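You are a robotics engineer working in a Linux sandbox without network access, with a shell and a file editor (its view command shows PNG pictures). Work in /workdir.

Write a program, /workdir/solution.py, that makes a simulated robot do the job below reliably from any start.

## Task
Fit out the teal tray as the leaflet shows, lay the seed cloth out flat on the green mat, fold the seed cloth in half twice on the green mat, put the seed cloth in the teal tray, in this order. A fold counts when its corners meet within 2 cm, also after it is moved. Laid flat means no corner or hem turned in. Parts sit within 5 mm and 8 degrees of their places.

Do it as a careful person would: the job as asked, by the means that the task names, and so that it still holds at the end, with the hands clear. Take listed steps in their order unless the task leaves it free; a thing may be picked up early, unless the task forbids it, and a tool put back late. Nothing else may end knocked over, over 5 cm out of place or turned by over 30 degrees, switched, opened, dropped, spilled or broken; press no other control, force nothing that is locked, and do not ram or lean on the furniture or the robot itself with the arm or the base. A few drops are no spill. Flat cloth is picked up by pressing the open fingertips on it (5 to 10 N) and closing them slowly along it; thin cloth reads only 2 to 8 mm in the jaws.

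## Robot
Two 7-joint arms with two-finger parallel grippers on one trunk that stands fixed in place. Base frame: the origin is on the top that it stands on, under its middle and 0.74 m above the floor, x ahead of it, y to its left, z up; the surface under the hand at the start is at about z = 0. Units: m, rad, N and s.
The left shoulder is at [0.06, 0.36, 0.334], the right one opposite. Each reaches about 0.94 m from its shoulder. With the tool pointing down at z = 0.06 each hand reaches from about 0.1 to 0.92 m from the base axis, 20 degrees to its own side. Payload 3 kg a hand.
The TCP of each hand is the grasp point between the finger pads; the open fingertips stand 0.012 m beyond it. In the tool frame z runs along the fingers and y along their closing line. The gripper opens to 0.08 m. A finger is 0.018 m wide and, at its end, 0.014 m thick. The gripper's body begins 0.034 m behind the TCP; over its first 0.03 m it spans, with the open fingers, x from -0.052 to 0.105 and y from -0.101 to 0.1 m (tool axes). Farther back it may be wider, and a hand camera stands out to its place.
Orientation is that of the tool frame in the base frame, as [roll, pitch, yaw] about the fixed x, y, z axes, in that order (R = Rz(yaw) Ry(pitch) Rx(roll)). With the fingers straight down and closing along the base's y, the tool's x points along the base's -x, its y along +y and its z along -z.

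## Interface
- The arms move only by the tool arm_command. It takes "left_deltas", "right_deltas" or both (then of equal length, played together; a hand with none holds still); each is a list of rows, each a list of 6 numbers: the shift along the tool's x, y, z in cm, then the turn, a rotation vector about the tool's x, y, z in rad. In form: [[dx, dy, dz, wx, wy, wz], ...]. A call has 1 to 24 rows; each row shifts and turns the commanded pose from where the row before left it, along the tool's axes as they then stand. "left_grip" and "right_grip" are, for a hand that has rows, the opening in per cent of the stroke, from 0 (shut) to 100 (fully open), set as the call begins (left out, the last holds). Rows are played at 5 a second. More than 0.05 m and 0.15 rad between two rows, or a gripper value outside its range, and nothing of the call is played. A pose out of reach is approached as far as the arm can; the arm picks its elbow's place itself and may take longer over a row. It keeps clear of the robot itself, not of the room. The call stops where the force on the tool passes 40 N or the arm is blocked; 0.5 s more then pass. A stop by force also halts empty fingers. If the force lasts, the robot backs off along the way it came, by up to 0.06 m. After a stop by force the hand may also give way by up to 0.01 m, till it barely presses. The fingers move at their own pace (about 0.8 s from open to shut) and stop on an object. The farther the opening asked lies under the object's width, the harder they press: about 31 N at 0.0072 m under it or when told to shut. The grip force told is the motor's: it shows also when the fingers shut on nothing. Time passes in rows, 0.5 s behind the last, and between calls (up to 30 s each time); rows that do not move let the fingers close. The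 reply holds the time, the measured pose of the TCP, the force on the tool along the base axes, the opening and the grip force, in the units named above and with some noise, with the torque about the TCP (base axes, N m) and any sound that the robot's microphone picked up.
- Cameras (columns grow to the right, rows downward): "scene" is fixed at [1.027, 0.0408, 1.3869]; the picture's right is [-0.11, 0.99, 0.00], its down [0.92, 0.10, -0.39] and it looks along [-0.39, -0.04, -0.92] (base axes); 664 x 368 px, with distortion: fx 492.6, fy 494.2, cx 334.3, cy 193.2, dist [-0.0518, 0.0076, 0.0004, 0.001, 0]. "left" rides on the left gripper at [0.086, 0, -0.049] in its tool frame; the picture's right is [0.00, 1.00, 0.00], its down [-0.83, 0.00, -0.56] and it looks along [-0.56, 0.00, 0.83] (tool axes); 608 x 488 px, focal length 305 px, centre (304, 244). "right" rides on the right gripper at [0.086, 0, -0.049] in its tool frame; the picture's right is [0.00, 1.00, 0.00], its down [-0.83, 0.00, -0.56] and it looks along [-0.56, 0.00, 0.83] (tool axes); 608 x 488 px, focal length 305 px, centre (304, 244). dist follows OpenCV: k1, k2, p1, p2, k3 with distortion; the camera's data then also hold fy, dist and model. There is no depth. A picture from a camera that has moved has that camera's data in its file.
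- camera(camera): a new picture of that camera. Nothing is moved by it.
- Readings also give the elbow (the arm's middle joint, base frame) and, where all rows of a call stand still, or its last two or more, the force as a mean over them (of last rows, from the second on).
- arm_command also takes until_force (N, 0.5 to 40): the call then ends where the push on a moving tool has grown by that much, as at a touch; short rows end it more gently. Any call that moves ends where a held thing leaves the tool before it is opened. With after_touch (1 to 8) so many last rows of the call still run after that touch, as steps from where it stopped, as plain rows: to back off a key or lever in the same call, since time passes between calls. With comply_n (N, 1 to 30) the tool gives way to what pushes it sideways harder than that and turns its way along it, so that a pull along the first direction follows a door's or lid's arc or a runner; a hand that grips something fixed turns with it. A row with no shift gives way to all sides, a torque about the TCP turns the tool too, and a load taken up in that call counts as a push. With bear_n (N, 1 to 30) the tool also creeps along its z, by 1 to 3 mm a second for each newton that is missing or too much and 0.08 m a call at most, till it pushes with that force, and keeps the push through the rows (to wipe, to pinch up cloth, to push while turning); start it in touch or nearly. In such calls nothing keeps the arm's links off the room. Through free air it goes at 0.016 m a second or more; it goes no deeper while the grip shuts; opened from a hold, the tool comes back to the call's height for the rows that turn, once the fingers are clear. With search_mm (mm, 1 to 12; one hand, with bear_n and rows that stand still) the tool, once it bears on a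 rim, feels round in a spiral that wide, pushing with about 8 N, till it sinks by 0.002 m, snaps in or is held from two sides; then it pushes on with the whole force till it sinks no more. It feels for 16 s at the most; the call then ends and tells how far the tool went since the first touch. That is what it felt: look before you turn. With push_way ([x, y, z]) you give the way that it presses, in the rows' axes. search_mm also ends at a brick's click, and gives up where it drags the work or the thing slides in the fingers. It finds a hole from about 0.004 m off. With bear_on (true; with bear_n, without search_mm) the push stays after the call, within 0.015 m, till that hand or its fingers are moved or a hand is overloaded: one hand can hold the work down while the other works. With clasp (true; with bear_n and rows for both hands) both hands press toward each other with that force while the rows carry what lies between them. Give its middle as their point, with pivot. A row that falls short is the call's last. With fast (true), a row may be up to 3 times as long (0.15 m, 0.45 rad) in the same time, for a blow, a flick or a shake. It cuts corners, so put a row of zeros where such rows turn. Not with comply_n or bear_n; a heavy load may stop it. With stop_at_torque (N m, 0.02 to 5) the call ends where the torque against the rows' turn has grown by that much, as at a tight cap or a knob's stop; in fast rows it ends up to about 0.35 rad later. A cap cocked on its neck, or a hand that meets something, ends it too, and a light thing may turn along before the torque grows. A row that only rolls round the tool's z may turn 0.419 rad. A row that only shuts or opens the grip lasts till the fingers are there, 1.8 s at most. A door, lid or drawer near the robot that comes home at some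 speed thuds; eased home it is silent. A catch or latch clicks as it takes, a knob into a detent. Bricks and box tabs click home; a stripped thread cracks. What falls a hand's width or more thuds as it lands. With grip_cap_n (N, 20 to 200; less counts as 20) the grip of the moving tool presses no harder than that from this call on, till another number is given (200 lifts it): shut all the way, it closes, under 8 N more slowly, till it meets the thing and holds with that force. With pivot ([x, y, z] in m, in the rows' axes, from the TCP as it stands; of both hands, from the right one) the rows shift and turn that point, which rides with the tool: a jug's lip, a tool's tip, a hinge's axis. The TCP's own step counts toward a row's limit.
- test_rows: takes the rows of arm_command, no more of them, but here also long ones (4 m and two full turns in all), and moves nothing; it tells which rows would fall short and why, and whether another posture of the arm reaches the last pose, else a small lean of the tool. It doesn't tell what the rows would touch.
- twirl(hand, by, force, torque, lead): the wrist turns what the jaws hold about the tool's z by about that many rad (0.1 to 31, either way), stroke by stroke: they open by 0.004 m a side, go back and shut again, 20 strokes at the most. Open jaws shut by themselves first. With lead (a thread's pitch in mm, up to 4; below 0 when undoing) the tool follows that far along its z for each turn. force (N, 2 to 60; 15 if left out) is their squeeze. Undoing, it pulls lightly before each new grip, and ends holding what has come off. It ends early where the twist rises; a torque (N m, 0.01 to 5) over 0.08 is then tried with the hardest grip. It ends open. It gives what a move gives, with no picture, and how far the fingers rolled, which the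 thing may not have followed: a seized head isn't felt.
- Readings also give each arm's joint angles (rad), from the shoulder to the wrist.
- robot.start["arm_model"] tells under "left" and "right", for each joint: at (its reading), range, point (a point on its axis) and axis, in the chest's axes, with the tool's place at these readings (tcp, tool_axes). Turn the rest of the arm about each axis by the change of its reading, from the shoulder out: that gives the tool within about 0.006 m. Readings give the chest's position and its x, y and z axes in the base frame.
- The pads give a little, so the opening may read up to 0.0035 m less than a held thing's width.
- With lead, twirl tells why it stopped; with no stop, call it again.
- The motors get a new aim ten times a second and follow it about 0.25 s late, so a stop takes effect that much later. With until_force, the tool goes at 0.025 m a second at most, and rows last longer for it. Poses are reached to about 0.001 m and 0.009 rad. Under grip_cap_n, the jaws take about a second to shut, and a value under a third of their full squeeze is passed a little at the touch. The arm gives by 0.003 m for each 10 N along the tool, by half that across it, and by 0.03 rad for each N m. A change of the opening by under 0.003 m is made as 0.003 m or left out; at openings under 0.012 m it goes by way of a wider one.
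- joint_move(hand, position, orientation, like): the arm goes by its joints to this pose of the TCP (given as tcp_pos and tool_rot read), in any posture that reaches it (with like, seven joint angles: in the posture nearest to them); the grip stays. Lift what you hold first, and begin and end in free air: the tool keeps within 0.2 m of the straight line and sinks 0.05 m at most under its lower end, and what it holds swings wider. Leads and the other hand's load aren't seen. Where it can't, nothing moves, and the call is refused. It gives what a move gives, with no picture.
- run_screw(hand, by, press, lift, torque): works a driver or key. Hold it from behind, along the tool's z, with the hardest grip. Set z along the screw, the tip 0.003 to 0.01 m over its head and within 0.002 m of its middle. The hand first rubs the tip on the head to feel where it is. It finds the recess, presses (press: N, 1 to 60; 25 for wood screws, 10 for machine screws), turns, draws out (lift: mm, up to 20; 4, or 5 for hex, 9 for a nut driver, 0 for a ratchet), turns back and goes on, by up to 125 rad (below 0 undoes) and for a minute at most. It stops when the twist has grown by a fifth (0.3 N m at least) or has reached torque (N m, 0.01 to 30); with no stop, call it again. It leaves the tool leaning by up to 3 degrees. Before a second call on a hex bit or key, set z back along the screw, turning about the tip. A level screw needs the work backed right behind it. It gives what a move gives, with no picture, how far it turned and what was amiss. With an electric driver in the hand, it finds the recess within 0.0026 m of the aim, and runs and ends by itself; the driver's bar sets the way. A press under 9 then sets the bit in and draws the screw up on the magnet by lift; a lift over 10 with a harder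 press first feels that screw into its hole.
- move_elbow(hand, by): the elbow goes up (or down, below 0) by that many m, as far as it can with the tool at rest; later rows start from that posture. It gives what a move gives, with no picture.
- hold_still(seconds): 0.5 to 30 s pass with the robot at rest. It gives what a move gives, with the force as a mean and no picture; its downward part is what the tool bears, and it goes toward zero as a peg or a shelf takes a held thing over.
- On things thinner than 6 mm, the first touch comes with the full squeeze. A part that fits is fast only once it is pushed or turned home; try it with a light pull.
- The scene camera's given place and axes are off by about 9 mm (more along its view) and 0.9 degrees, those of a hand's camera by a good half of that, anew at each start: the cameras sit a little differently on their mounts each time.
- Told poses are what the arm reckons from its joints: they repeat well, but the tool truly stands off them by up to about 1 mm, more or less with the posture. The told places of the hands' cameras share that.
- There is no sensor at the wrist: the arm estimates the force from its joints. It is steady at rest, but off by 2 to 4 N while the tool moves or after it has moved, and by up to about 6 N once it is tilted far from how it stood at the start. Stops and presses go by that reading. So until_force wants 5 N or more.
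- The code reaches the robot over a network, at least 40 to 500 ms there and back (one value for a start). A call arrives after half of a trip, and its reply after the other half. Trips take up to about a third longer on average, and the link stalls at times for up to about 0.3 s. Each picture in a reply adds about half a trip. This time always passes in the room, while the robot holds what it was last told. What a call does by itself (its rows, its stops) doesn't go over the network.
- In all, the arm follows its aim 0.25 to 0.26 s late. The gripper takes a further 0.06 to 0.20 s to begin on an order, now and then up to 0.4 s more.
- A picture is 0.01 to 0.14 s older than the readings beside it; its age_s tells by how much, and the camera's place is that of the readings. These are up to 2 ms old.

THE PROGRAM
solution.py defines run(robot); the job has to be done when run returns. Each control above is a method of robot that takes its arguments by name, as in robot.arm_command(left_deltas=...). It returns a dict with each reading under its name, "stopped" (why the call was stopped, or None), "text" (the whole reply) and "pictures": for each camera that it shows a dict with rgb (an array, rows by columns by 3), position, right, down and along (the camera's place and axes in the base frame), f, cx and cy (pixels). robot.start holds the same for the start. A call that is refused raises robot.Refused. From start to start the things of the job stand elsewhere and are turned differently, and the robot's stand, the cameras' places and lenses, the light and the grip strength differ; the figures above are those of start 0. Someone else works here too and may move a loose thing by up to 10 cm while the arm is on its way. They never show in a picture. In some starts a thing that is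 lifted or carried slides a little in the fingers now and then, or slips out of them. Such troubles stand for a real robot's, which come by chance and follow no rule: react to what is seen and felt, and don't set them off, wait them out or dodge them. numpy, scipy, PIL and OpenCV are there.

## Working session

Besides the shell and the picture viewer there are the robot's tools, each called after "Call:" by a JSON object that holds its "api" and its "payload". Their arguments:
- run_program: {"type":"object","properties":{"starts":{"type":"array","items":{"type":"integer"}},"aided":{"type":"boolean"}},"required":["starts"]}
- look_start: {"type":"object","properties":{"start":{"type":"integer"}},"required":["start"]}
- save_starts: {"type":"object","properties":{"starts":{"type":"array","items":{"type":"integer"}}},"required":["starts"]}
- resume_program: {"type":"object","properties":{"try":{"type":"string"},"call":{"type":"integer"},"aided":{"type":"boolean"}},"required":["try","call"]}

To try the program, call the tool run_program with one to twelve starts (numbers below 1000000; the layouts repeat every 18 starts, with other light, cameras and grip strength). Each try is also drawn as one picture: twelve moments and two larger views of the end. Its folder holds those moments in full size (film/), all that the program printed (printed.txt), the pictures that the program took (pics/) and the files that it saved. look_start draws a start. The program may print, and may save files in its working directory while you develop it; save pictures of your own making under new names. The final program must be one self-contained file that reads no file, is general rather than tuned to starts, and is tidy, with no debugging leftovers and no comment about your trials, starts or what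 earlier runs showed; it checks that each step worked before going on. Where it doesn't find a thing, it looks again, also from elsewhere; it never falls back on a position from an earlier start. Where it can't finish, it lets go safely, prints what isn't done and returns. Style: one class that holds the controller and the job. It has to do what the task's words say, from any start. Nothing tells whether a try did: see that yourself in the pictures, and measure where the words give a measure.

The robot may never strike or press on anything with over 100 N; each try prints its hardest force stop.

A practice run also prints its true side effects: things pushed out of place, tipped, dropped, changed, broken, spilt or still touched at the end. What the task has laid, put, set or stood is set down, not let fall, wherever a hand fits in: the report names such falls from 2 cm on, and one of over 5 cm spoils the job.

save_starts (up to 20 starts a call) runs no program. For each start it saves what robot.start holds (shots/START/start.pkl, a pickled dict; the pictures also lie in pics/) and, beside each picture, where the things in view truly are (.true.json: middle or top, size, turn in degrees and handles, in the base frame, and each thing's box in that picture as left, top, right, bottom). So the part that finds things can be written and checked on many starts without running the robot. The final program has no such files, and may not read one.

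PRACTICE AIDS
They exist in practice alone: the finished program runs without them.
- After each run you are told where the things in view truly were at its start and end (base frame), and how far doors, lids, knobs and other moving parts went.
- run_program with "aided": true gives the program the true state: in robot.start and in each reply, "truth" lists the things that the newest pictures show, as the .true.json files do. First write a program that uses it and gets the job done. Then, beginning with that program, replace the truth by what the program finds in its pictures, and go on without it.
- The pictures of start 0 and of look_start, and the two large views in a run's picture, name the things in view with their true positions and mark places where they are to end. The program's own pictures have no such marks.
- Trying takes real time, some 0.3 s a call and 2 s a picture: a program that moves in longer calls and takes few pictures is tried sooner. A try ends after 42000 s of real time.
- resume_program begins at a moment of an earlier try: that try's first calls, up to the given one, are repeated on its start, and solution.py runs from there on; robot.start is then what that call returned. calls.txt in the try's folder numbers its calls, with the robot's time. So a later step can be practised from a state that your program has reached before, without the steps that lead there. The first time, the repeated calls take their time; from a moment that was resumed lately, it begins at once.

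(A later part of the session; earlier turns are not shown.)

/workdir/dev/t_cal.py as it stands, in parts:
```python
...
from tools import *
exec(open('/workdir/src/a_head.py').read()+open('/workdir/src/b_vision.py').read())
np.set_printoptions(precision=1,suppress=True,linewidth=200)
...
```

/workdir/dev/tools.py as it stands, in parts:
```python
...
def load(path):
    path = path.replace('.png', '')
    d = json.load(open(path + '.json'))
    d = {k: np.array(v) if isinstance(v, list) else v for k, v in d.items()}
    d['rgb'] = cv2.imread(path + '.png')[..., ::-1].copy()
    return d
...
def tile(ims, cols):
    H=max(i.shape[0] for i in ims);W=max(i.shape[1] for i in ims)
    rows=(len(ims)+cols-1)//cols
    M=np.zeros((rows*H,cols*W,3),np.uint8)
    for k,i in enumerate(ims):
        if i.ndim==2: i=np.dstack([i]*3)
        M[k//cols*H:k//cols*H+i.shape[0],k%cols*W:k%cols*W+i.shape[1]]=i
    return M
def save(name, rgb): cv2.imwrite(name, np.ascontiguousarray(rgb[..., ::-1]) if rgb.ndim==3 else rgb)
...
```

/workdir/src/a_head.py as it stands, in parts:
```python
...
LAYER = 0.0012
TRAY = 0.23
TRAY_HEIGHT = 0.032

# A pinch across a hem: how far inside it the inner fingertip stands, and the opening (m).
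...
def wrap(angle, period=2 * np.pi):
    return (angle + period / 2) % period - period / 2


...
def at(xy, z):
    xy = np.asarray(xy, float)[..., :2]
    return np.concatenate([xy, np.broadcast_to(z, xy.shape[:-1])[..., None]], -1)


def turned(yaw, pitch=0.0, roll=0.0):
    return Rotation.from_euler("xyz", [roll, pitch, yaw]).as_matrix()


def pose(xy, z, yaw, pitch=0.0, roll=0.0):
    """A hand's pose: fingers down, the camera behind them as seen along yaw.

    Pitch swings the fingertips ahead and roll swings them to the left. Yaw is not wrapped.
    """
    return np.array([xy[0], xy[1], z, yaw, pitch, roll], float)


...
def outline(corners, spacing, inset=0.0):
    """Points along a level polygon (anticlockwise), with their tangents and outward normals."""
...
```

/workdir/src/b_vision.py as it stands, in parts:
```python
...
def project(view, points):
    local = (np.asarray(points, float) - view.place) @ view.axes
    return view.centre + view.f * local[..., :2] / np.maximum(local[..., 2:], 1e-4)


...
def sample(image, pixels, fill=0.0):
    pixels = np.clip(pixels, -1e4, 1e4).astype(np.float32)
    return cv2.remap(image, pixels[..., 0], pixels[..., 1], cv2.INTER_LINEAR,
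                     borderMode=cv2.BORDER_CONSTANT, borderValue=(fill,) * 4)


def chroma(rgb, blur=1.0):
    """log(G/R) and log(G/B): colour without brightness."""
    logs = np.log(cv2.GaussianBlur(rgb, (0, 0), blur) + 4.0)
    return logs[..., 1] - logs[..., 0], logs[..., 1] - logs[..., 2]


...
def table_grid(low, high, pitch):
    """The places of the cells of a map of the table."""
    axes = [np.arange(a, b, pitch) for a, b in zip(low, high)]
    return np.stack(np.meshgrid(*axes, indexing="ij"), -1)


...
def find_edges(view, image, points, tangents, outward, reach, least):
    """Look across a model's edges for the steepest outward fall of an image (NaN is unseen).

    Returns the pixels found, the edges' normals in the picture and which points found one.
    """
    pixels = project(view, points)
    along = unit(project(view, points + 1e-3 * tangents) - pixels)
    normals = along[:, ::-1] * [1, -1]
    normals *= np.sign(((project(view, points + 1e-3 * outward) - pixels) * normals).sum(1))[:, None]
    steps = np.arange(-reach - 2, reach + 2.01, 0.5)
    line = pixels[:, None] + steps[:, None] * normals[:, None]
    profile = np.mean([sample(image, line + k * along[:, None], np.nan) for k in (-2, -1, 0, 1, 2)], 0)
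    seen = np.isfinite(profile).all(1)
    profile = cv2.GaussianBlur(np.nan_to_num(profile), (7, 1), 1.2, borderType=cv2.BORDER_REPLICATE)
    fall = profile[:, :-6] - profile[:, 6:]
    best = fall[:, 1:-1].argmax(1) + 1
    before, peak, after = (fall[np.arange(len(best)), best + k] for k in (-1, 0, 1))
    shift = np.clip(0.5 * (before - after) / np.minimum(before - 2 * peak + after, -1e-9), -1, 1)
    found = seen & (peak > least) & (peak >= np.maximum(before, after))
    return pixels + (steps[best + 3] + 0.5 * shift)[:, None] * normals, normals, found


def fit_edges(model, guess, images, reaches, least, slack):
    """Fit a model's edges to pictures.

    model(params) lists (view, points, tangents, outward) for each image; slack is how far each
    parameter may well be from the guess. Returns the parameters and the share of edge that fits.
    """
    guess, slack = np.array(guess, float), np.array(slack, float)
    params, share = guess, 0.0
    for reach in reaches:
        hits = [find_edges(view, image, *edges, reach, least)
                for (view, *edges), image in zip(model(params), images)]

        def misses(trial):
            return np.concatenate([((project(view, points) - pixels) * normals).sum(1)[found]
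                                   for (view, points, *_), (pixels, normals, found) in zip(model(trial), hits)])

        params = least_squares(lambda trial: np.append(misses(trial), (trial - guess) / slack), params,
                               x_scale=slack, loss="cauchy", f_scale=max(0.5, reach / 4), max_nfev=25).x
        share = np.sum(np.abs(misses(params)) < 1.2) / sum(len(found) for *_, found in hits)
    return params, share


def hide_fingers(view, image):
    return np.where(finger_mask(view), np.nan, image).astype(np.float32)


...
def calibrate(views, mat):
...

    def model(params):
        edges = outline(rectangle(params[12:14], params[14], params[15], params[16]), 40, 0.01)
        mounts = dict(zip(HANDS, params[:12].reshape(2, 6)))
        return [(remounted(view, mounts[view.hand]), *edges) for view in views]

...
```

```bash
cd /workdir; cat >> dev/tools.py <<'P'
def source():
    g = {}
    exec(''.join(open(f).read() for f in sorted(glob.glob('/workdir/src/*.py'))), g)
    return g
def views(n, run='029'):
    d = pickle.load(open(f'/workdir/runs/{run}_start{n}/views.pkl', 'rb'))
    for v in d['views']: v.rgb = v.rgb.astype(np.float32)
    return d
P
python3 - <<'P'
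import sys; sys.path.insert(0,'dev')
from tools import *
d=views(0)
save('v/a.png', tile([v.rgb.astype(np.uint8) for v in d['views'][0::2]],3))
save('v/b.png', tile([v.rgb.astype(np.uint8) for v in d['views'][1::2]],3))
P
ls runs/029_start0 runs/029_start0/pics
```

```text
runs/029_start0:
calls.txt
film
film.png
log.txt
pics
printed.txt
solution.py
views.pkl

runs/029_start0/pics:
000_left.json
000_left.png
000_right.json
000_right.png
000_scene.json
000_scene.png
002_left.json
002_left.png
003_right.json
003_right.png
005_left.json
005_left.png
006_right.json
006_right.png
009_left.json
009_left.png
010_right.json
010_right.png
012_left.json
012_left.png
013_right.json
013_right.png
016_left.json
016_left.png
017_right.json
017_right.png
019_left.json
019_left.png
020_right.json
020_right.png
023_left.json
023_left.png
024_right.json
024_right.png
026_left.json
026_left.png
027_right.json
027_right.png
```

View /workdir/v/a.png

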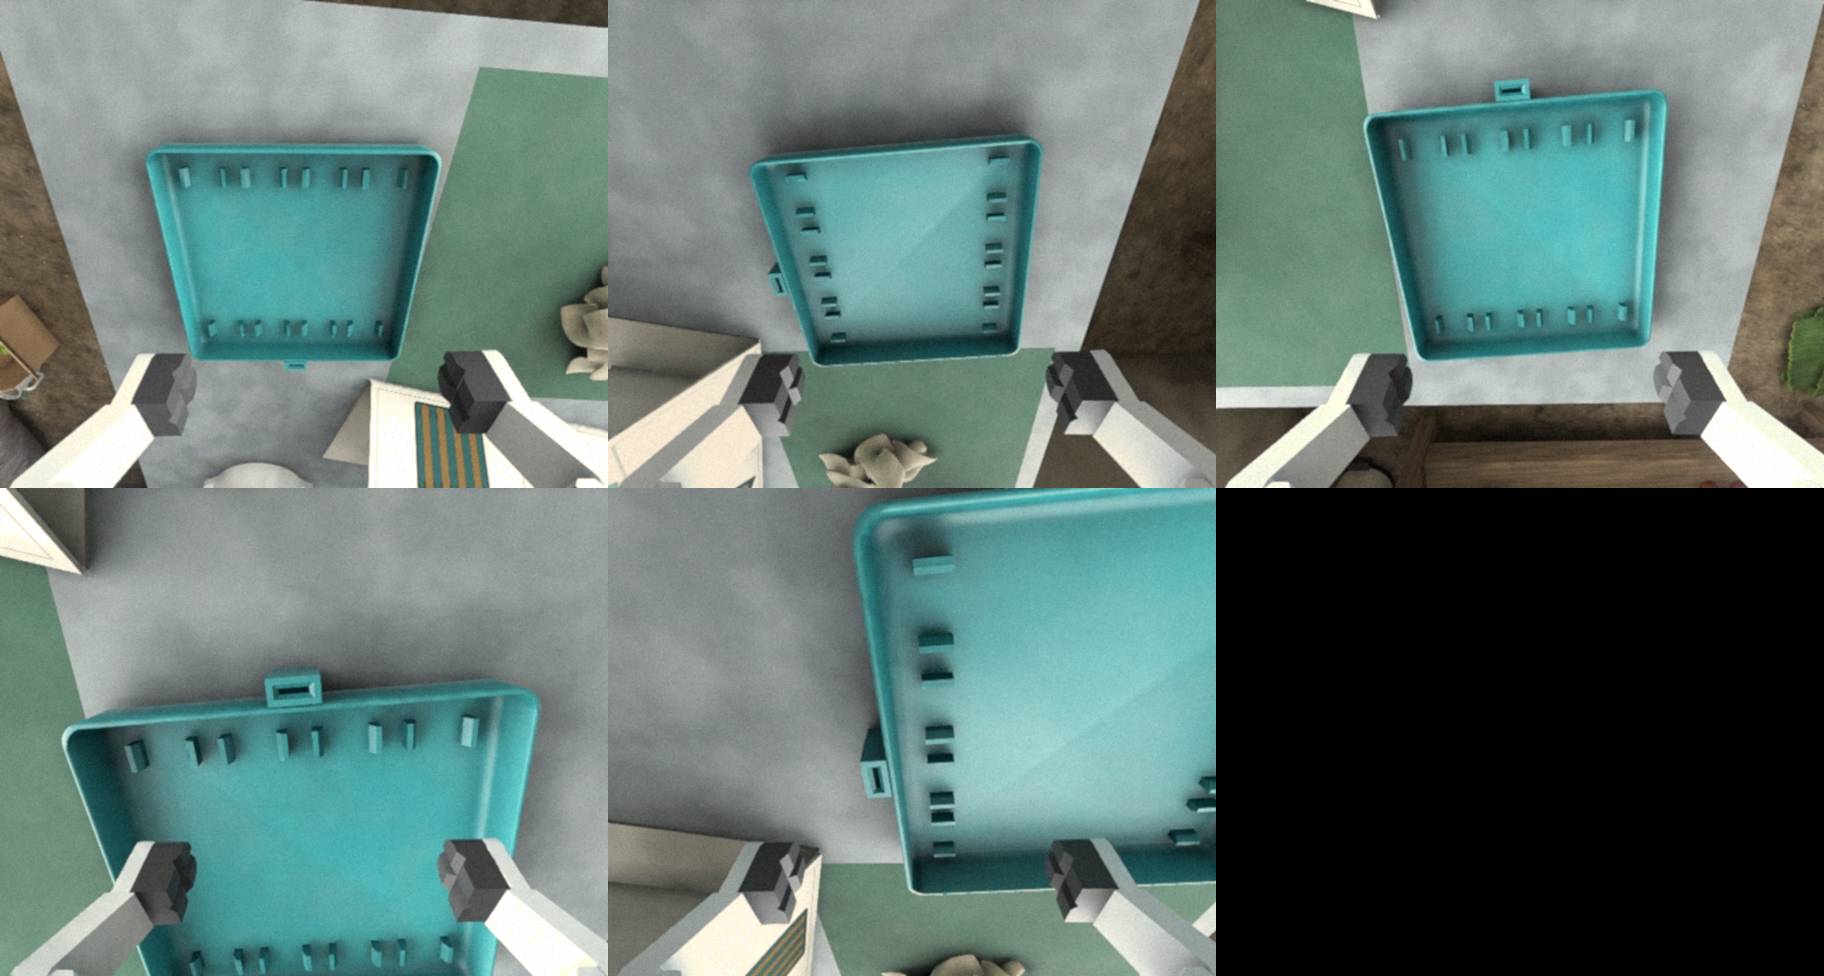

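View /workdir/v/b.png

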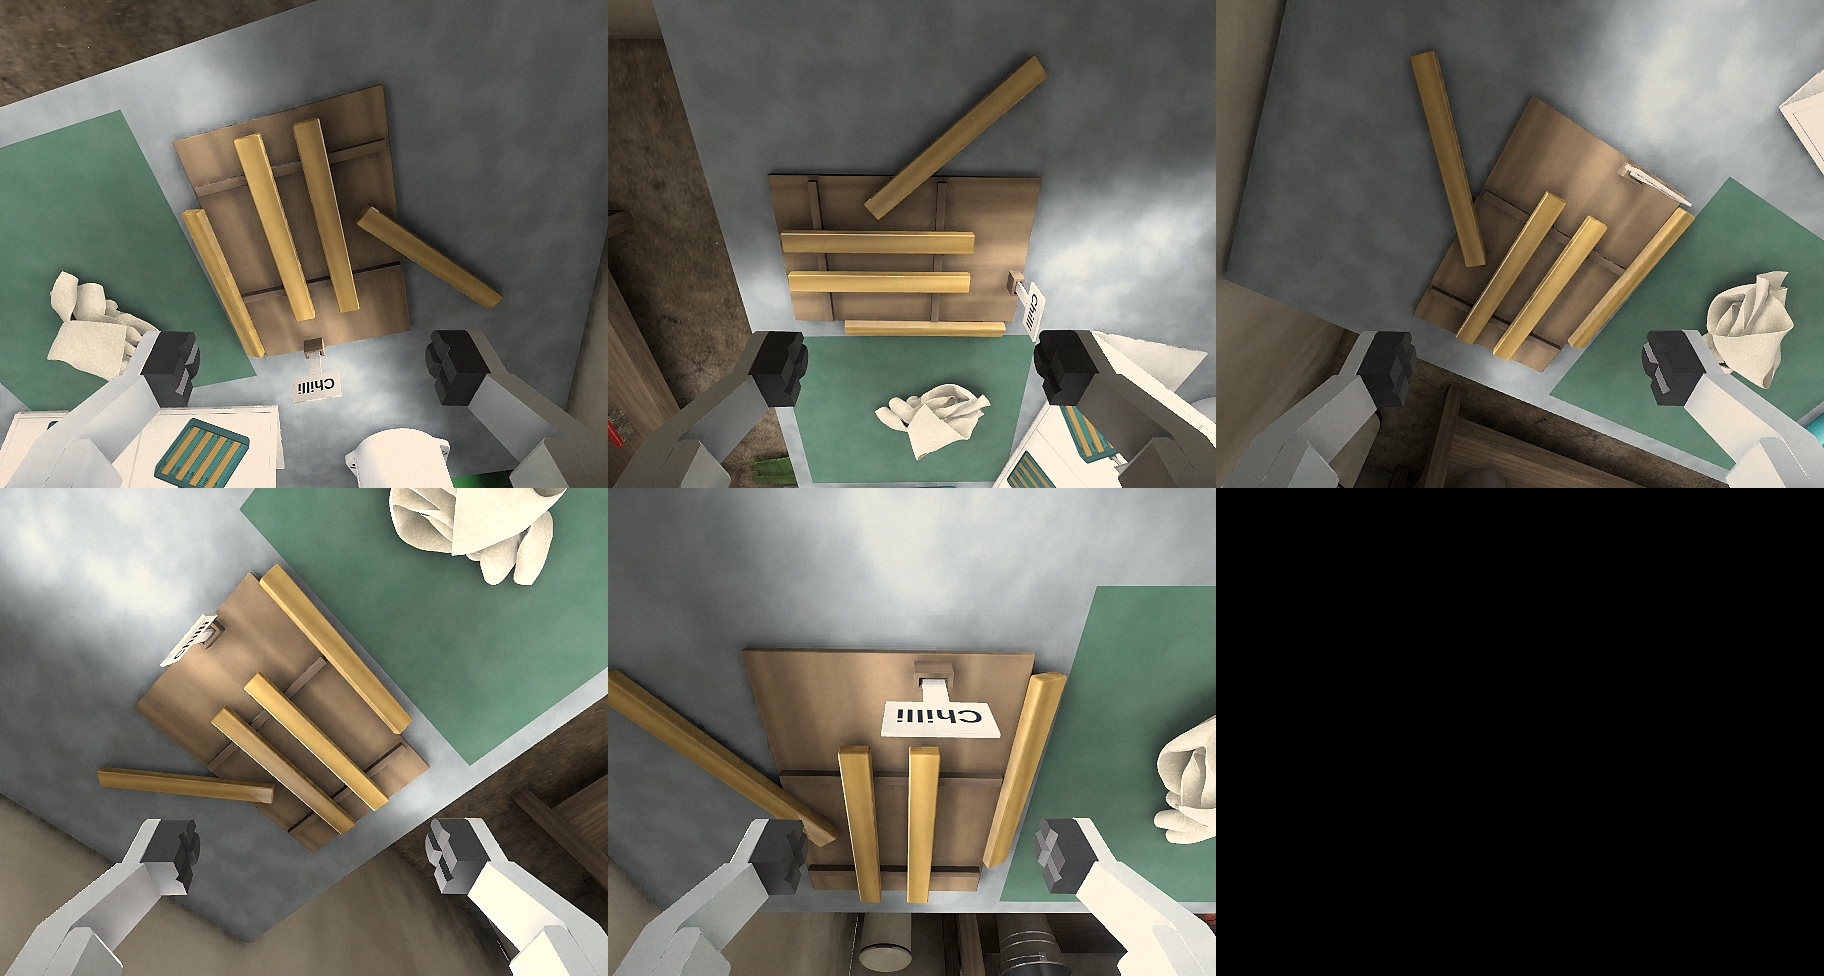

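```bash
cd /workdir; python3 - <<'P'
import sys; sys.path.insert(0,'dev')
from tools import *
ims=[]
for n in (0,4,17,8):
    d=views(n)
    ims.append(d['views'][9].rgb.astype(np.uint8))
save('v/a.png', cv2.resize(tile([i[100:440,60:560] for i in ims],2),None,fx=1.8,fy=1.8,interpolation=cv2.INTER_CUBIC))
P
```

```text
(no output)
```

View /workdir/v/a.png

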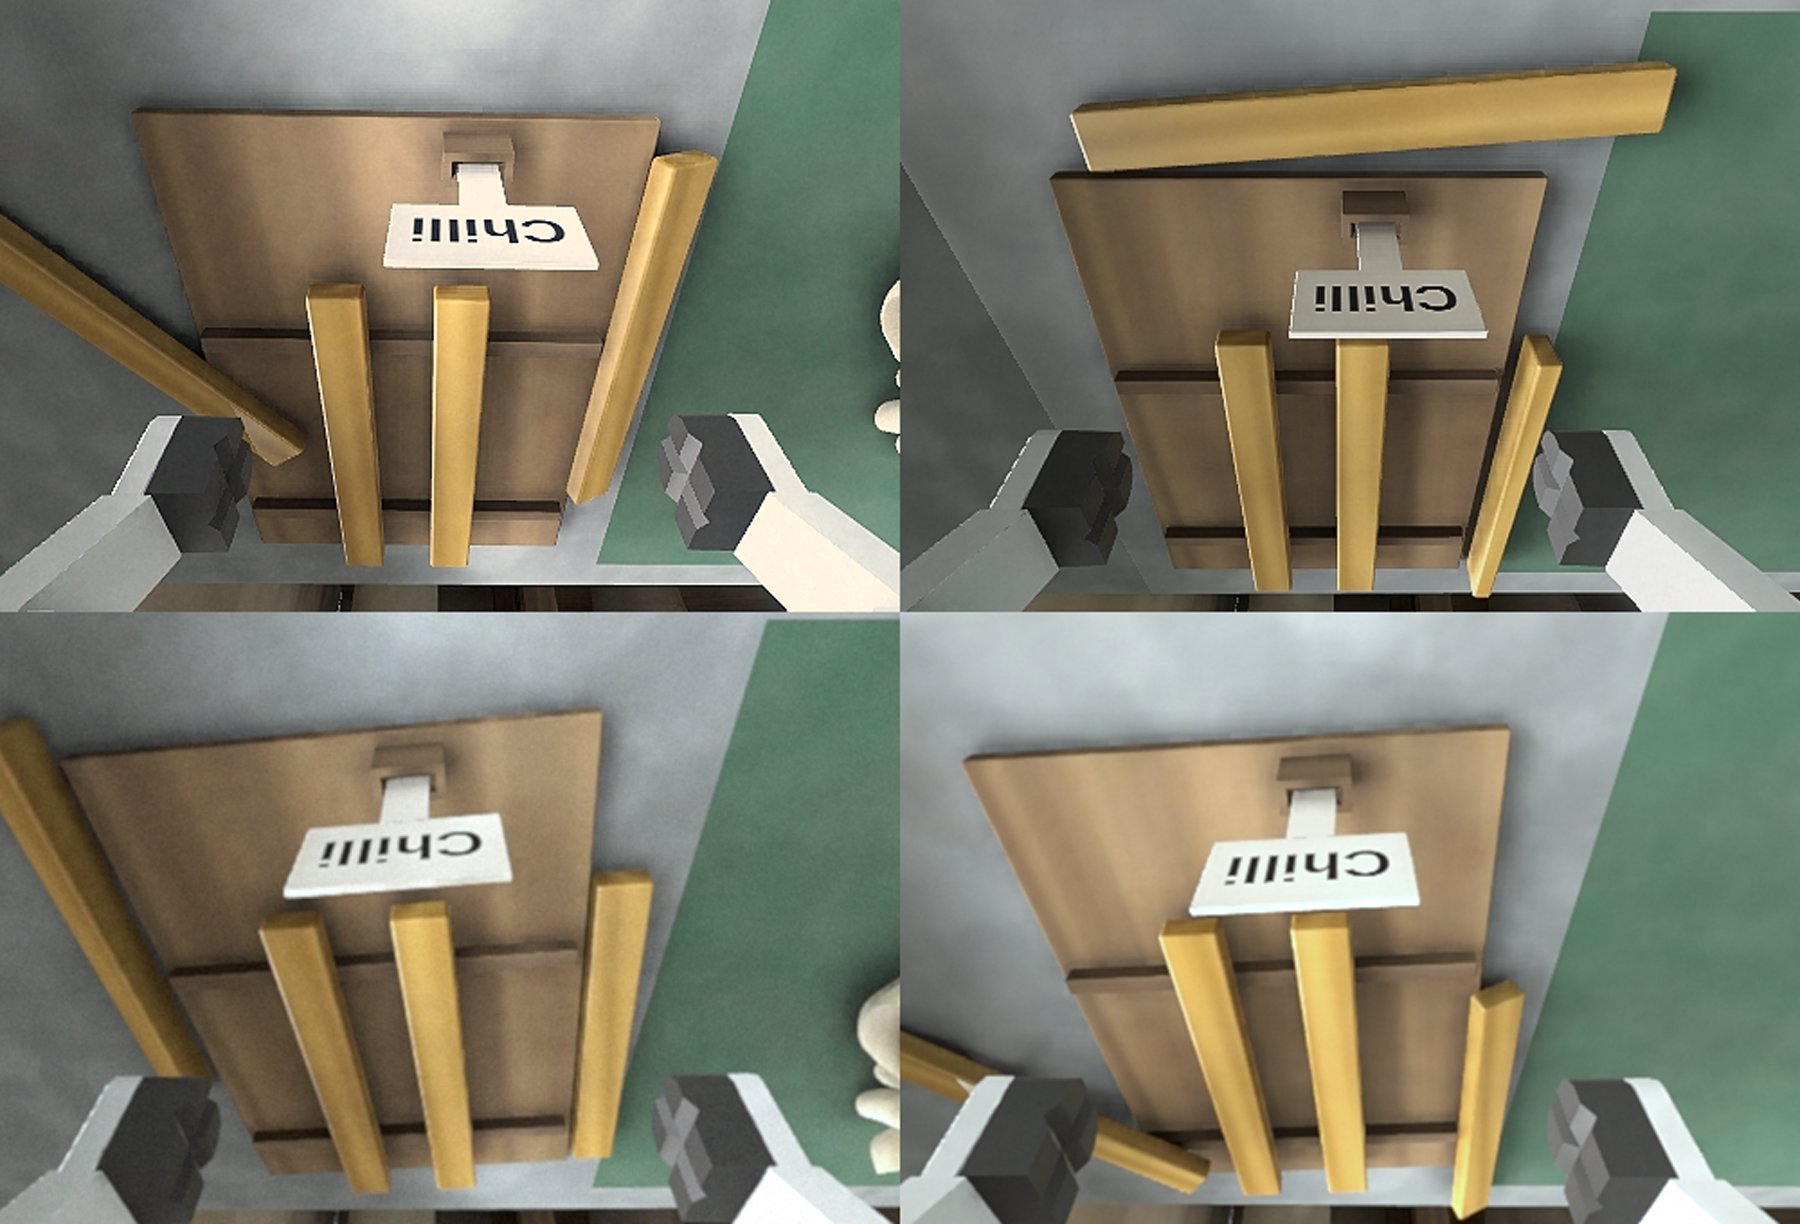

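```bash
cd /workdir; python3 - <<'P'
import sys; sys.path.insert(0,'dev')
from tools import *
g=source(); globals().update({k:v for k,v in g.items() if not k.startswith('__')})
ims=[]
for n in (0,1,3,4,5,6,7,8,9,10,12,17):
    d=views(n)
    for k in (1,3,5):
        v=d['views'][k]; r,b=chroma(v.rgb)
        y=b+0.5*(r+0.2)*(r<0)
        y=np.where(r<-0.03,b,0)
        im=cv2.applyColorMap(np.clip(y/0.9*255,0,255).astype(np.uint8),cv2.COLORMAP_JET)[...,::-1]
        ims.append(cv2.resize(im[:400],None,fx=0.5,fy=0.5,interpolation=cv2.INTER_AREA))
save('v/a.png', tile(ims,6))
P
```

```text
(no output)
```

View /workdir/v/a.png

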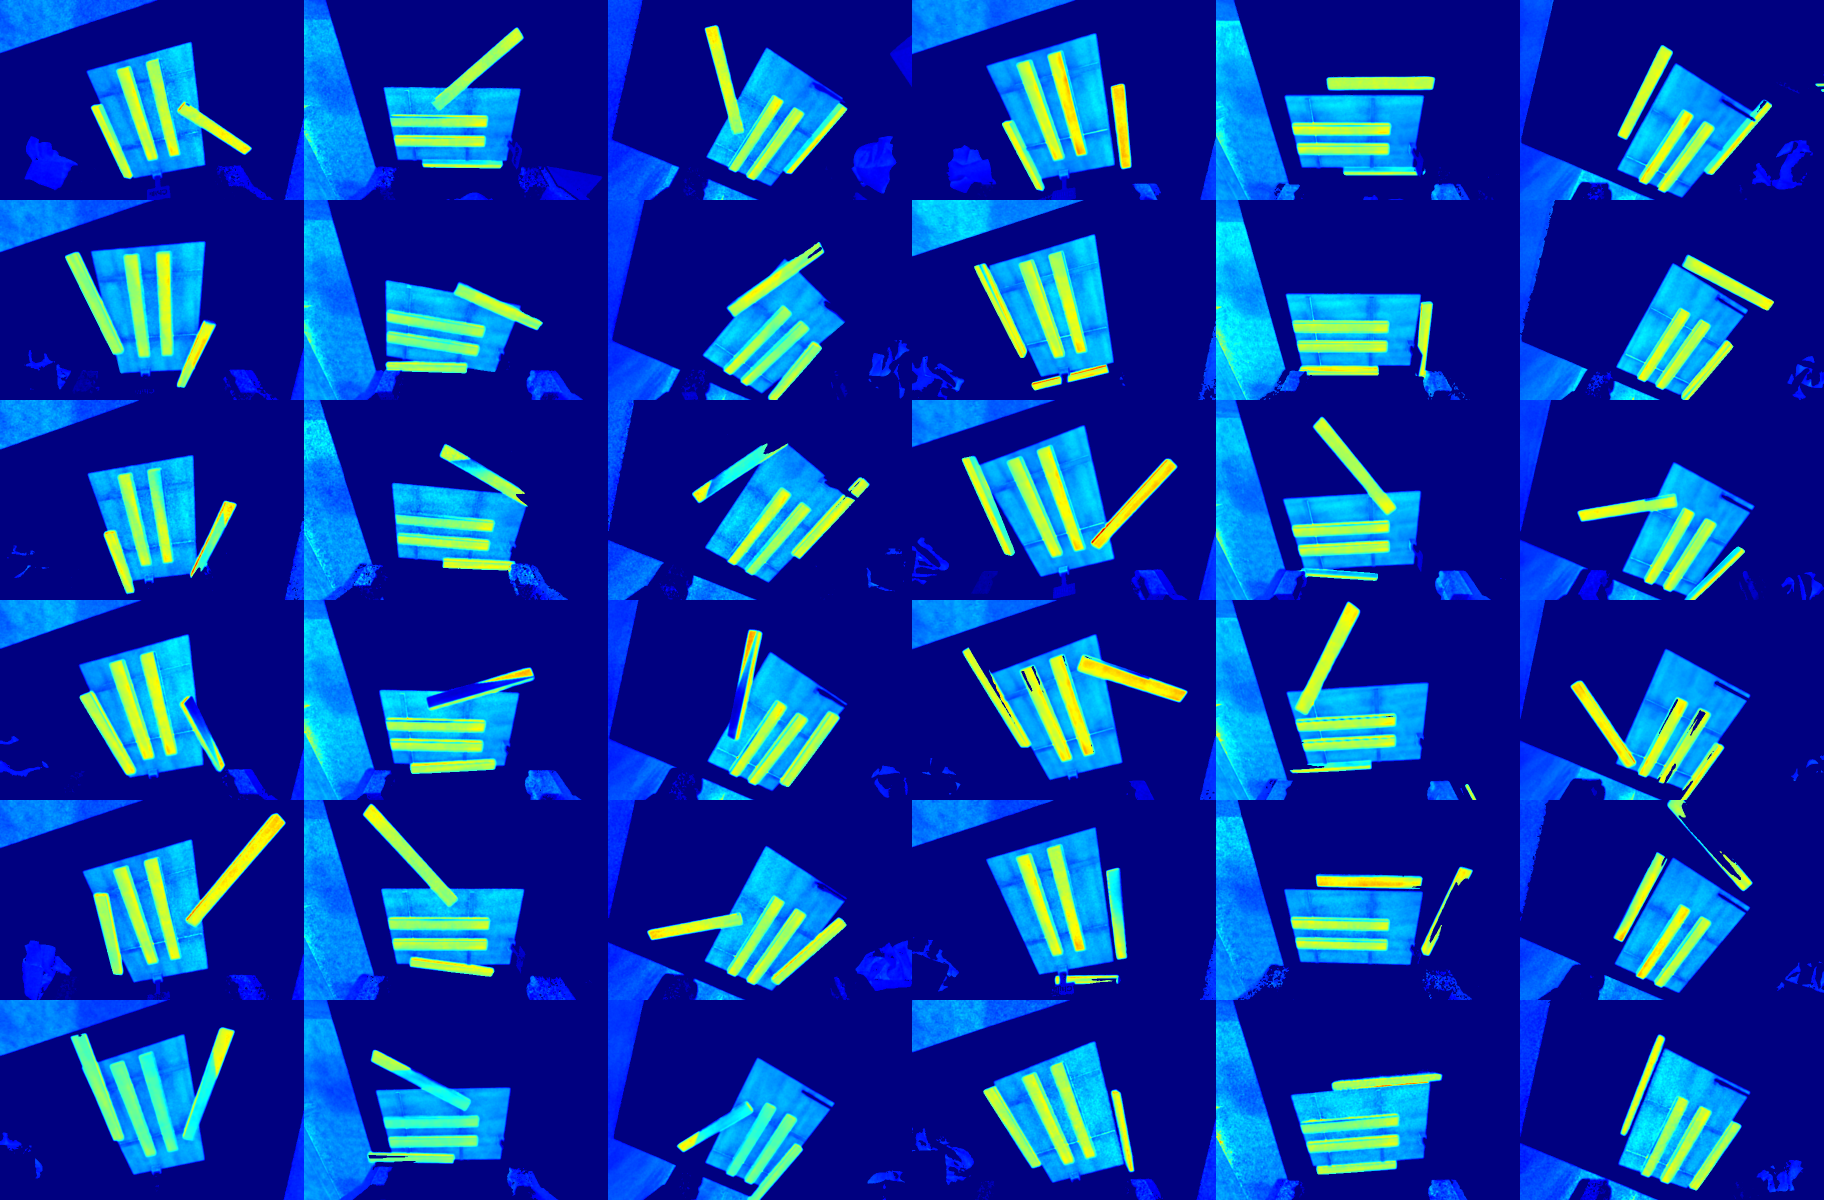

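```bash
cd /workdir; python3 - <<'P'
import sys; sys.path.insert(0,'dev')
from tools import *
ims=[]
for n,k in ((7,1),(7,3),(7,5),(5,5),(10,5),(12,3)):
    ims.append(views(n)['views'][k].rgb.astype(np.uint8)[:400])
save('v/a.png', tile(ims,3))
P
```

```text
(no output)
```

View /workdir/v/a.png

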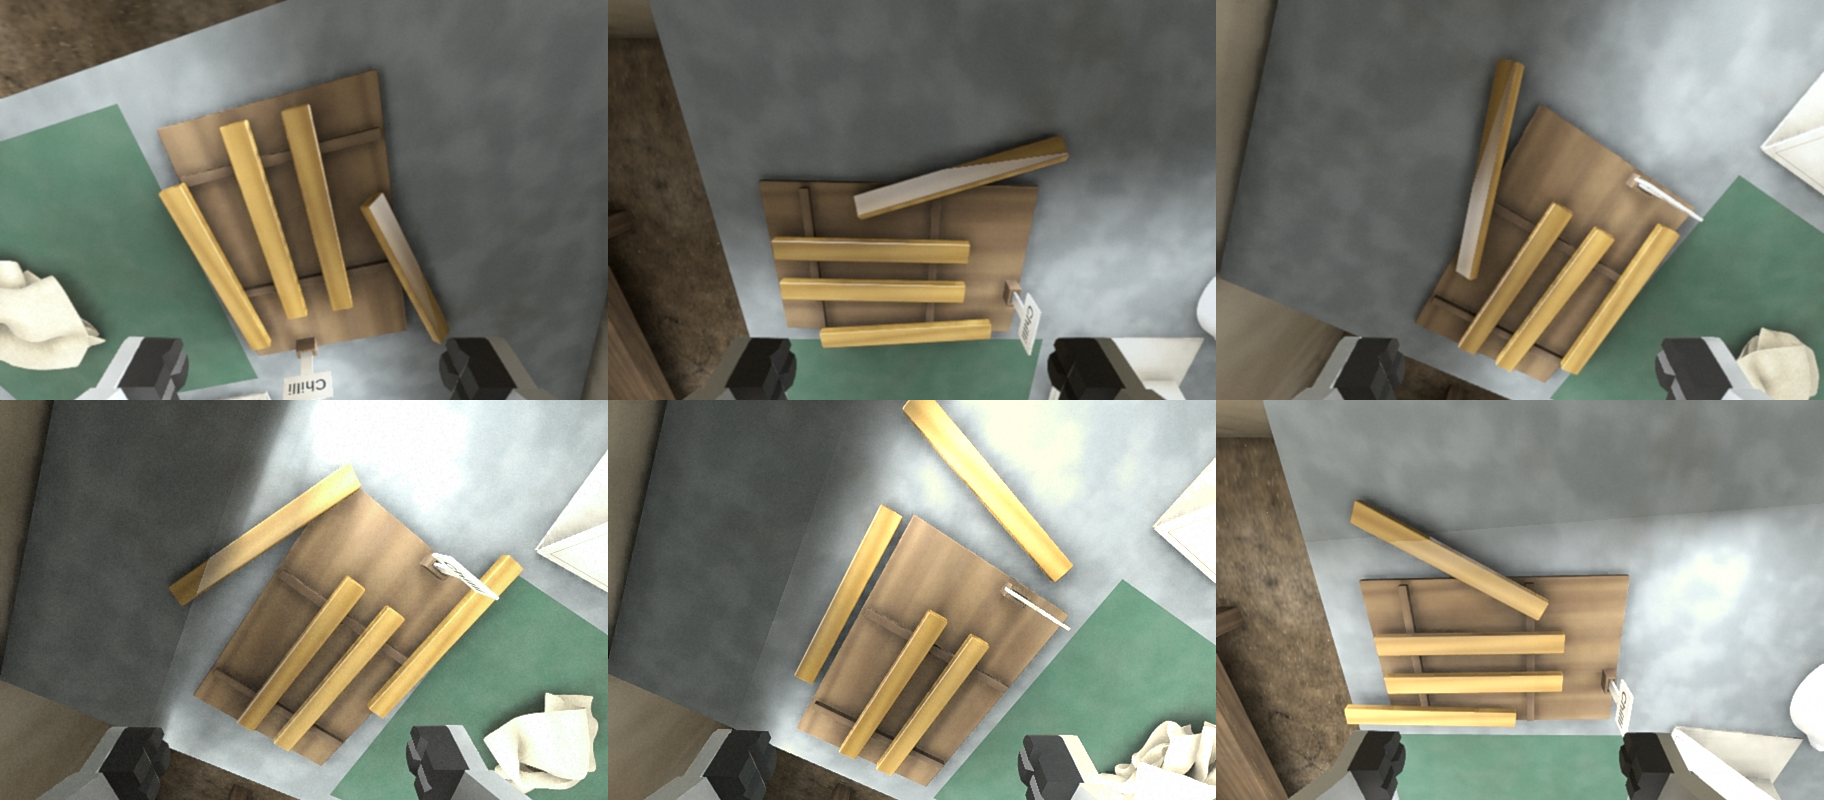

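```bash
cd /workdir; python3 - <<'P'
import re
s=open('src/b_vision.py').read()
old=s[s.index('def fit_edges('):s.index('def hide_fingers')]
new='''def fit_edges(model, guess, images, reaches, least, slack):
    """Fit a model's edges to pictures.

    model(params, basis) lists (view, points, tangents, outward) for each image, for the edges that
    show at basis; slack is how far each parameter may well be from the guess. Returns the
    parameters and the share of edge that fits.
    """
    guess, slack = np.array(guess, float), np.array(slack, float)
    params, share = guess, 0.0
    for reach in reaches:
        basis = params
        hits = [find_edges(view, image, *edges, reach, least) for (view, *edges), image in zip(model(basis, basis), images)]

        def misses(trial):
            return np.concatenate([((project(view, points) - pixels) * normals).sum(1)[found]
                                   for (view, points, *_), (pixels, normals, found, _) in zip(model(trial, basis), hits)])

        params = least_squares(lambda trial: np.append(misses(trial), (trial - guess) / slack), basis,
                               x_scale=slack, loss="cauchy", f_scale=max(0.5, reach / 4), max_nfev=25).x
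        share = np.sum(np.abs(misses(params)) < 1.2) / max(20, sum(seen.sum() for *_, seen in hits))
    return params, share


'''
s=s.replace(old,new)
s=s.replace("Returns the pixels found, the edges' normals in the picture and which points found one.","Returns the pixels found, the edges' normals in the picture, which points found one and which are in view.")
s=s.replace("[:, None] * normals, normals, found\n","[:, None] * normals, normals, found, seen\n")
s=s.replace("    def model(params):\n        edges = outline(","    def model(params, _):\n        edges = outline(")
open('src/b_vision.py','w').write(s)
s=open('src/a_head.py').read()
s=s.replace('''TRAY = 0.23
TRAY_HEIGHT = 0.032
''','''TRAY = np.array([0.23, 0.23, 0.032])
BOARD = np.array([0.3, 0.2, 0.008])
LATH = np.array([0.218, 0.024, 0.012])
PLATE = np.array([0.002, 0.056, 0.032])
''')
open('src/a_head.py','w').write(s)
P
cat > src/c_parts_vision.py <<'P'
# ---------------------------------------------------------------- the tray and its parts
# A thing's place is [x, y, z, yaw, pitch, roll] of its middle.

def ramp(values, low, high):
    return np.clip((values - low) / (high - low), 0, 1)


def tealness(view):
    red, blue = chroma(view.rgb, 0.8)
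    return hide_fingers(view, ramp(red - blue, 0.15, 0.6))


def yellowness(view):
    red, blue = chroma(view.rgb, 0.8)
    return hide_fingers(view, np.clip(blue, 0.15, 0.6) * ramp(red, 0.1, 0.02))


def brownness(view):
    red, blue = chroma(view.rgb, 0.8)
    return hide_fingers(view, ramp(blue - red, 0.2, 0.36))


def whiteness(view):
    return hide_fingers(view, np.log(cv2.GaussianBlur(view.rgb[..., 2], (0, 0), 0.6) + 4))


def mean_map(views, images, grid, z):
    """What the views show, on average, on a level plane."""
    maps = np.array([sample(image, project(view, at(grid, z)), np.nan) for view, image in zip(views, images)])
    return (np.nansum(maps, 0) / np.maximum(np.isfinite(maps).sum(0), 1)).astype(np.float32)


def covered(cells, yaw, size, pitch):
    return ramp(np.array(size[:2]) / 2 - np.abs(cells @ turned(yaw)[:2, :2]), -pitch / 2, pitch / 2).prod(-1)


def find_box(maps, grid, size, yaws):
    """The rectangle that holds most in one of some level maps ({z: map}): its mean there, and its place."""
    pitch = grid[1, 0, 0] - grid[0, 0, 0]
    reach = np.ceil(np.hypot(*size[:2]) / 2 / pitch) * pitch
    cells = table_grid((-reach, -reach), (reach + pitch / 2,) * 2, pitch)
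    found = []
    for yaw, z in product(yaws, maps):
        kernel = covered(cells, yaw, size, pitch).astype(np.float32)
        scores = cv2.filter2D(maps[z], -1, kernel / kernel.sum(), borderType=cv2.BORDER_CONSTANT)
        found.append((scores.max(), pose(grid.reshape(-1, 2)[scores.argmax()], z, yaw)))
    return max(found, key=lambda option: option[0])


def box_edges(view, place, basis, size, inset, tops_only):
    """Points on those edges of a box that make its outline when it is at basis."""
    eye = (view.place - basis[:3]) @ turned(*basis[3:])
    parts = []
    for i, a, b in product(range(3), (-1, 1), (-1, 1)):
        along, first, second = np.roll(np.eye(3), -i, 0) * [[1], [a], [b]]
        shows = [eye @ normal > size @ np.abs(normal) / 2 for normal in (first, second)]
        if shows[0] != shows[1] and size[i] > 2 * inset and (not tops_only or (first + second)[2] > 0):
            steps = np.linspace(-1, 1, int(np.clip(size[i] / 0.006, 6, 24)))[:, None] * (size[i] / 2 - inset)
            parts.append(np.broadcast_arrays(steps * along + (first + second) * size / 2, along, first + second))
    points, tangents, outward = np.concatenate(parts, 1) @ turned(*place[3:]).T
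    return points + place[:3], tangents, outward


def fit_box(views, images, guess, size, slack, reaches, least, inset=0.003, tops_only=False):
    """The place at which a box's outline fits the pictures, and the share of it that fits."""
    return fit_edges(lambda place, basis: [(view, *box_edges(view, place, basis, size, inset, tops_only)) for view in views],
                     guess, images, reaches, least, slack)


def fit_tray(views, guess, reaches=(14, 6, 3, 2)):
    return fit_box(views, [tealness(view) for view in views], guess, TRAY, [0.01, 0.01, 1e-5, 0.05, 1e-5, 1e-5],
                   reaches, 0.15, 0.02, True)


def locate_tray(views, grid):
    """The tray's place, or None."""
    teal = mean_map(views, [tealness(view) for view in views], grid, 0.025)
    score, guess = find_box({TRAY[2] / 2: teal}, grid, TRAY, np.radians(np.arange(-45, 45, 3)))
    place, share = fit_tray(views, guess)
    return place if score > 0.25 and share > 0.4 else None


def locate_board(views, grid):
    """The place of the board that the parts come on, or None."""
    brown = mean_map(views, [brownness(view) for view in views], grid, BOARD[2]) * (grid[..., 0] < 0.72)
    score, guess = find_box({BOARD[2] / 2: brown}, grid, BOARD, np.radians(np.arange(-90, 90, 3)))
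    place, _ = fit_box(views, [brownness(view) for view in views], guess, BOARD, [0.005, 0.005, 1e-5, 0.03, 1e-5, 1e-5],
                       (8, 3), 0.2, 0.01)
    return place if score > 0.6 else None


def fit_lath(views, images, guess, reaches=(10, 5, 3, 2)):
    """A lath's place and how well it fits, from a guess that may be wrong about its roll."""
    fits = [fit_box(views, images, [*guess[:5], roll], LATH, [0.01, 0.01, 0.008, 0.05, 0.06, 0.3], reaches, 0.05)
            for roll in (0.0, -0.7, 0.7, np.pi / 2)]
    place, share = max(fits, key=lambda fit: fit[1] - 0.06 * abs(np.sin(fit[0][5])))
    return np.append(place[:5], wrap(place[5], np.pi)), share


def locate_laths(views, grid, allowed):
    """The places of up to four laths, the clearest first."""
    images = [yellowness(view) for view in views]
    maps = {z: allowed * mean_map(views, [ramp(image, 0.3, 0.45) for image in images], grid, z) for z in (0.008, 0.022, 0.036)}
    laths = []
    for _ in range(4):
        score, guess = find_box(maps, grid, LATH, np.radians(np.arange(0, 180, 3)))
        if score < 0.25:
            break
        place, share = fit_lath(views, images, guess)
        laths.append((place, share, score))
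        for z in maps:
            maps[z] = maps[z] * (1 - covered(grid - guess[:2], guess[3], LATH + 0.022, 0.004)).astype(np.float32)
    return laths


P
cat > dev/t_parts.py <<'P'
import sys,time; sys.path.insert(0,'/workdir/dev')
from tools import *
g=source(); globals().update({k:v for k,v in g.items() if not k.startswith('__')})
def T(d,name): return [t for t in d['truth'] if t['name']==name and 'centre' in t]
for n in map(int,sys.argv[1:]):
    d=views(n); m=d['mat']; V=d['views']
    grid=table_grid((0.2,m[1]-0.64),(0.78,m[1]+0.56),0.004)
    t0=time.time()
    tt=[t for t in d['truth'] if t['name']=='teal tray' and 'top' in t][0]
    out=[]
    for ks in ((4,),(0,2,4),(2,),(0,)):
        p=locate_tray([V[k] for k in ks],grid)
        out.append(None if p is None else np.round([*(p[:2]-tt['top'][:2])*1000,np.degrees(p[3])+90-tt['yaw']],1).tolist())
    R=[V[k] for k in (1,3,5)]
    b=locate_board(R,grid); tb=T(d,'parts board')[0]
    print(n,'tray',out,'board',np.round([*(b[:2]-tb['centre'][:2])*1000,np.degrees(b[3])+90-tb['yaw']],1))
    L=T(d,'bamboo lath')
    for p,share,score in locate_laths(R,grid,grid[...,1]<m[1]):
        t=min(L,key=lambda t:np.linalg.norm(p[:3]-t['centre']))
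        e=(p[:3]-t['centre'])@turned(p[3])*1000
        print('    ',np.round(e,1),'yaw %.1f'%np.degrees(wrap(p[3]-np.radians(t['yaw']-90),np.pi)),'pitch %.0f roll %.0f true %d'%(*np.degrees(p[4:]),t['tilt']),'share %.2f score %.2f'%(share,score))
    print('   t %.1f'%(time.time()-t0))
P
python3 dev/t_parts.py 0 1 3 4 5 6 7 8 9 10 12 17
```

```text
0 tray [[1.3, -1.3, -0.4], [0.3, 0.1, -0.4], [-2.1, 2.8, -0.7], [2.1, -1.0, -0.6]] board [-1.8  2.  -0.1]
     [-0.4  0.9 -1.6] yaw -0.3 pitch -0 roll -4 true 0 share 0.88 score 0.95
     [ 1.2  1.4 -1.1] yaw -0.2 pitch -4 roll 9 true 4 share 0.83 score 0.92
     [ 0.1  1.2 -2.4] yaw 0.2 pitch 1 roll -6 true 0 share 0.76 score 0.90
     [-1.5  0.6 -2.1] yaw -0.6 pitch -1 roll -23 true 25 share 0.93 score 0.73
   t 8.8
1 tray [[1.0, 0.8, 0.7], [1.2, 0.9, 0.7], [-2.2, 1.9, 0.3], [1.5, -2.8, 0.8]] board [-1.   0.5  0.2]
     [-0.   1.1 -2.7] yaw 0.3 pitch 0 roll -2 true 0 share 0.71 score 0.97
     [-0.1  0.8 -2.8] yaw 0.2 pitch 0 roll -9 true 0 share 0.69 score 0.93
     [-1.   0.1 -1.4] yaw 0.6 pitch -1 roll -1 true 0 share 0.82 score 0.91
     [-0.9 -0.6 -2.1] yaw -0.5 pitch -1 roll -16 true 24 share 0.88 score 0.73
   t 8.7
3 tray [[-2.1, 2.6, -0.4], [-0.2, 1.6, 1.0], [1.1, 3.4, -0.1], [1.7, -0.1, -0.2]] board [0.8 2.1 0.9]
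     [0.3 1.6 1. ] yaw 1.8 pitch 6 roll 2 true 5 share 0.88 score 0.95
     [-1.3 -2.8 -2.3] yaw 0.7 pitch -0 roll 1 true 0 share 0.78 score 0.90
     [-0.5 -2.7  0.1] yaw 0.6 pitch 0 roll -1 true 0 share 0.75 score 0.90
     [-0.4 -3.1 -3.5] yaw 0.2 pitch 6 roll 9 true 4 share 0.70 score 0.87
   t 8.6
4 tray [[-0.2, 0.5, -0.1], [-0.2, 0.6, 0.1], [-1.3, 3.1, -0.5], [1.0, 0.6, 0.3]] board [-0.9  1.1  0.2]
     [-0.1 -1.1 -1.1] yaw 0.3 pitch 1 roll -6 true 0 share 0.66 score 0.98
     [-0.2  2.1 -0.7] yaw 0.1 pitch 1 roll 6 true 0 share 0.66 score 0.96
     [-0.9 -0.1 -0. ] yaw -84.5 pitch 1 roll 84 true 90 share 0.92 score 0.93
     [ 2.6  0.  -2.8] yaw 0.5 pitch 0 roll 4 true 0 share 0.73 score 0.90
   t 9.5
5 tray [[-0.4, 0.8, 0.2], [-0.2, 0.4, 0.1], [-1.2, 2.1, -0.1], [0.9, -0.3, 0.3]] board [-1.9  1.3 -0.2]
     [ 1.4 -0.7 -0.4] yaw -0.7 pitch 5 roll -3 true 4 share 0.92 score 0.94
     [1.2 0.  0.9] yaw -0.3 pitch 0 roll 4 true 0 share 0.71 score 0.93
     [ 1.8 -1.5 -1.5] yaw -0.1 pitch -0 roll -2 true 0 share 0.70 score 0.87
     [ 1.5 -0.  -2.8] yaw -0.3 pitch -0 roll -0 true 5 share 0.79 score 0.64
   t 8.5
6 tray [[-0.6, 1.4, -0.1], [-1.0, 1.2, -0.2], [-1.4, 2.8, -0.0], [2.0, -1.8, 0.1]] board [-0.7 -0.2 -0.3]
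     [-0.2 -0.7 -1.8] yaw -0.5 pitch 1 roll -4 true 0 share 0.67 score 0.98
     [-0.5  1.1 -2.5] yaw -0.6 pitch 1 roll -3 true 0 share 0.61 score 0.95
     [ 1.4  0.5 -1.1] yaw 0.5 pitch -3 roll -10 true 3 share 0.80 score 0.93
     [-0.1 -0.6 -3.1] yaw 0.5 pitch -1 roll 17 true 26 share 0.96 score 0.67
   t 8.0
7 tray [[0.5, 1.5, -0.1], [0.5, -0.4, -0.1], [-0.6, 1.8, -0.4], [1.4, -0.6, -0.2]] board [-0.4 -0.3 -0.2]
     [ 0.2 -1.6 -0.9] yaw 0.1 pitch -0 roll 6 true 0 share 0.91 score 0.98
     [-0.5  2.  -1.6] yaw -0.6 pitch -0 roll 6 true 0 share 0.66 score 0.94
     [-0.4 -0.8 -1.6] yaw -0.2 pitch -1 roll -1 true 0 share 0.58 score 0.90
     [ 0.3 -0.1 -0.9] yaw -2.3 pitch -4 roll 39 true 37 share 0.70 score 0.43
   t 8.9
8 tray [[-0.3, 1.9, 0.4], [-0.6, 0.5, 0.7], [-1.3, 3.3, 0.2], [0.7, -0.2, 0.2]] board [ 0.5  0.8 -0.2]
     [-0.1 -0.6 -1.8] yaw -0.2 pitch 1 roll -5 true 0 share 0.64 score 0.95
     [-0.5  2.6 -1.8] yaw 0.2 pitch 1 roll 4 true 0 share 0.71 score 0.94
     [-0.   1.2 -1.7] yaw -0.0 pitch -7 roll -4 true 5 share 0.70 score 0.91
     [ 1.5  0.9 -3. ] yaw 0.8 pitch 2 roll -17 true 23 share 0.83 score 0.80
   t 9.5
9 tray [[-0.9, -0.2, 0.2], [-0.8, 0.2, 0.1], [-1.0, 1.3, -0.1], [1.0, 0.5, 0.4]] board [-0.3 -0.6  0.2]
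     [-0.1 -0.4 -0.5] yaw 0.4 pitch 1 roll -4 true 0 share 0.83 score 0.97
     [ 0.9 -0.  -0.5] yaw 0.4 pitch 4 roll 10 true 8 share 0.96 score 0.96
     [0.8 0.5 1.1] yaw -0.1 pitch -3 roll -20 true 3 share 0.86 score 0.94
     [-0.2 -0.3 -0.5] yaw 0.2 pitch 0 roll -7 true 0 share 0.72 score 0.92
   t 8.4
10 tray [[-0.1, 1.2, 0.0], [-0.0, 1.1, -0.0], [-1.2, 1.7, -0.2], [1.2, -0.7, -0.1]] board [-0.2  0.8  0.2]
     [ 0.5  1.1 -2.5] yaw 0.0 pitch 0 roll -9 true 0 share 0.77 score 0.92
     [ 0.1  0.7 -2.1] yaw 0.2 pitch 0 roll -3 true 0 share 0.83 score 0.92
     [ 1.   1.1 -4.3] yaw 0.1 pitch 1 roll 0 true 0 share 0.69 score 0.80
     [ 1.3  1.7 -3.4] yaw 0.7 pitch 0 roll -23 true 0 share 0.68 score 0.63
   t 8.5
12 tray [[0.1, 1.2, -0.4], [0.3, 1.2, -0.4], [0.7, 2.3, -0.2], [1.3, -0.0, -0.3]] board [0.3 1.  0.3]
     [0.4 1.1 0.5] yaw -0.8 pitch 5 roll 19 true 4 share 0.88 score 0.87
     [-0.2  1.6 -0.8] yaw 0.7 pitch 1 roll -4 true 0 share 0.88 score 0.80
     [-0.3  1.4 -0.7] yaw 0.5 pitch 1 roll -8 true 0 share 0.79 score 0.58
     [ 1.3 -0.5  0.9] yaw -0.5 pitch -6 roll -11 true 5 share 0.74 score 0.45
   t 9.6
17 tray [[-0.5, 0.8, 0.5], [-0.5, -0.8, 0.6], [-1.5, 1.5, 0.2], [0.4, -1.1, 0.3]] board [-0.4 -0.2  0.4]
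     [ 0.8 -1.4  3.1] yaw -1.0 pitch -3 roll -15 true 0 share 0.92 score 0.97
     [-0.8 -1.3 -1.6] yaw 0.2 pitch 1 roll -6 true 0 share 0.66 score 0.96
     [ 0.2  1.9 -1.7] yaw 0.3 pitch 0 roll 5 true 0 share 0.67 score 0.89
     [-1.9  0.   7.3] yaw 0.6 pitch 2 roll 88 true 90 share 0.75 score 0.63
   t 9.1
```

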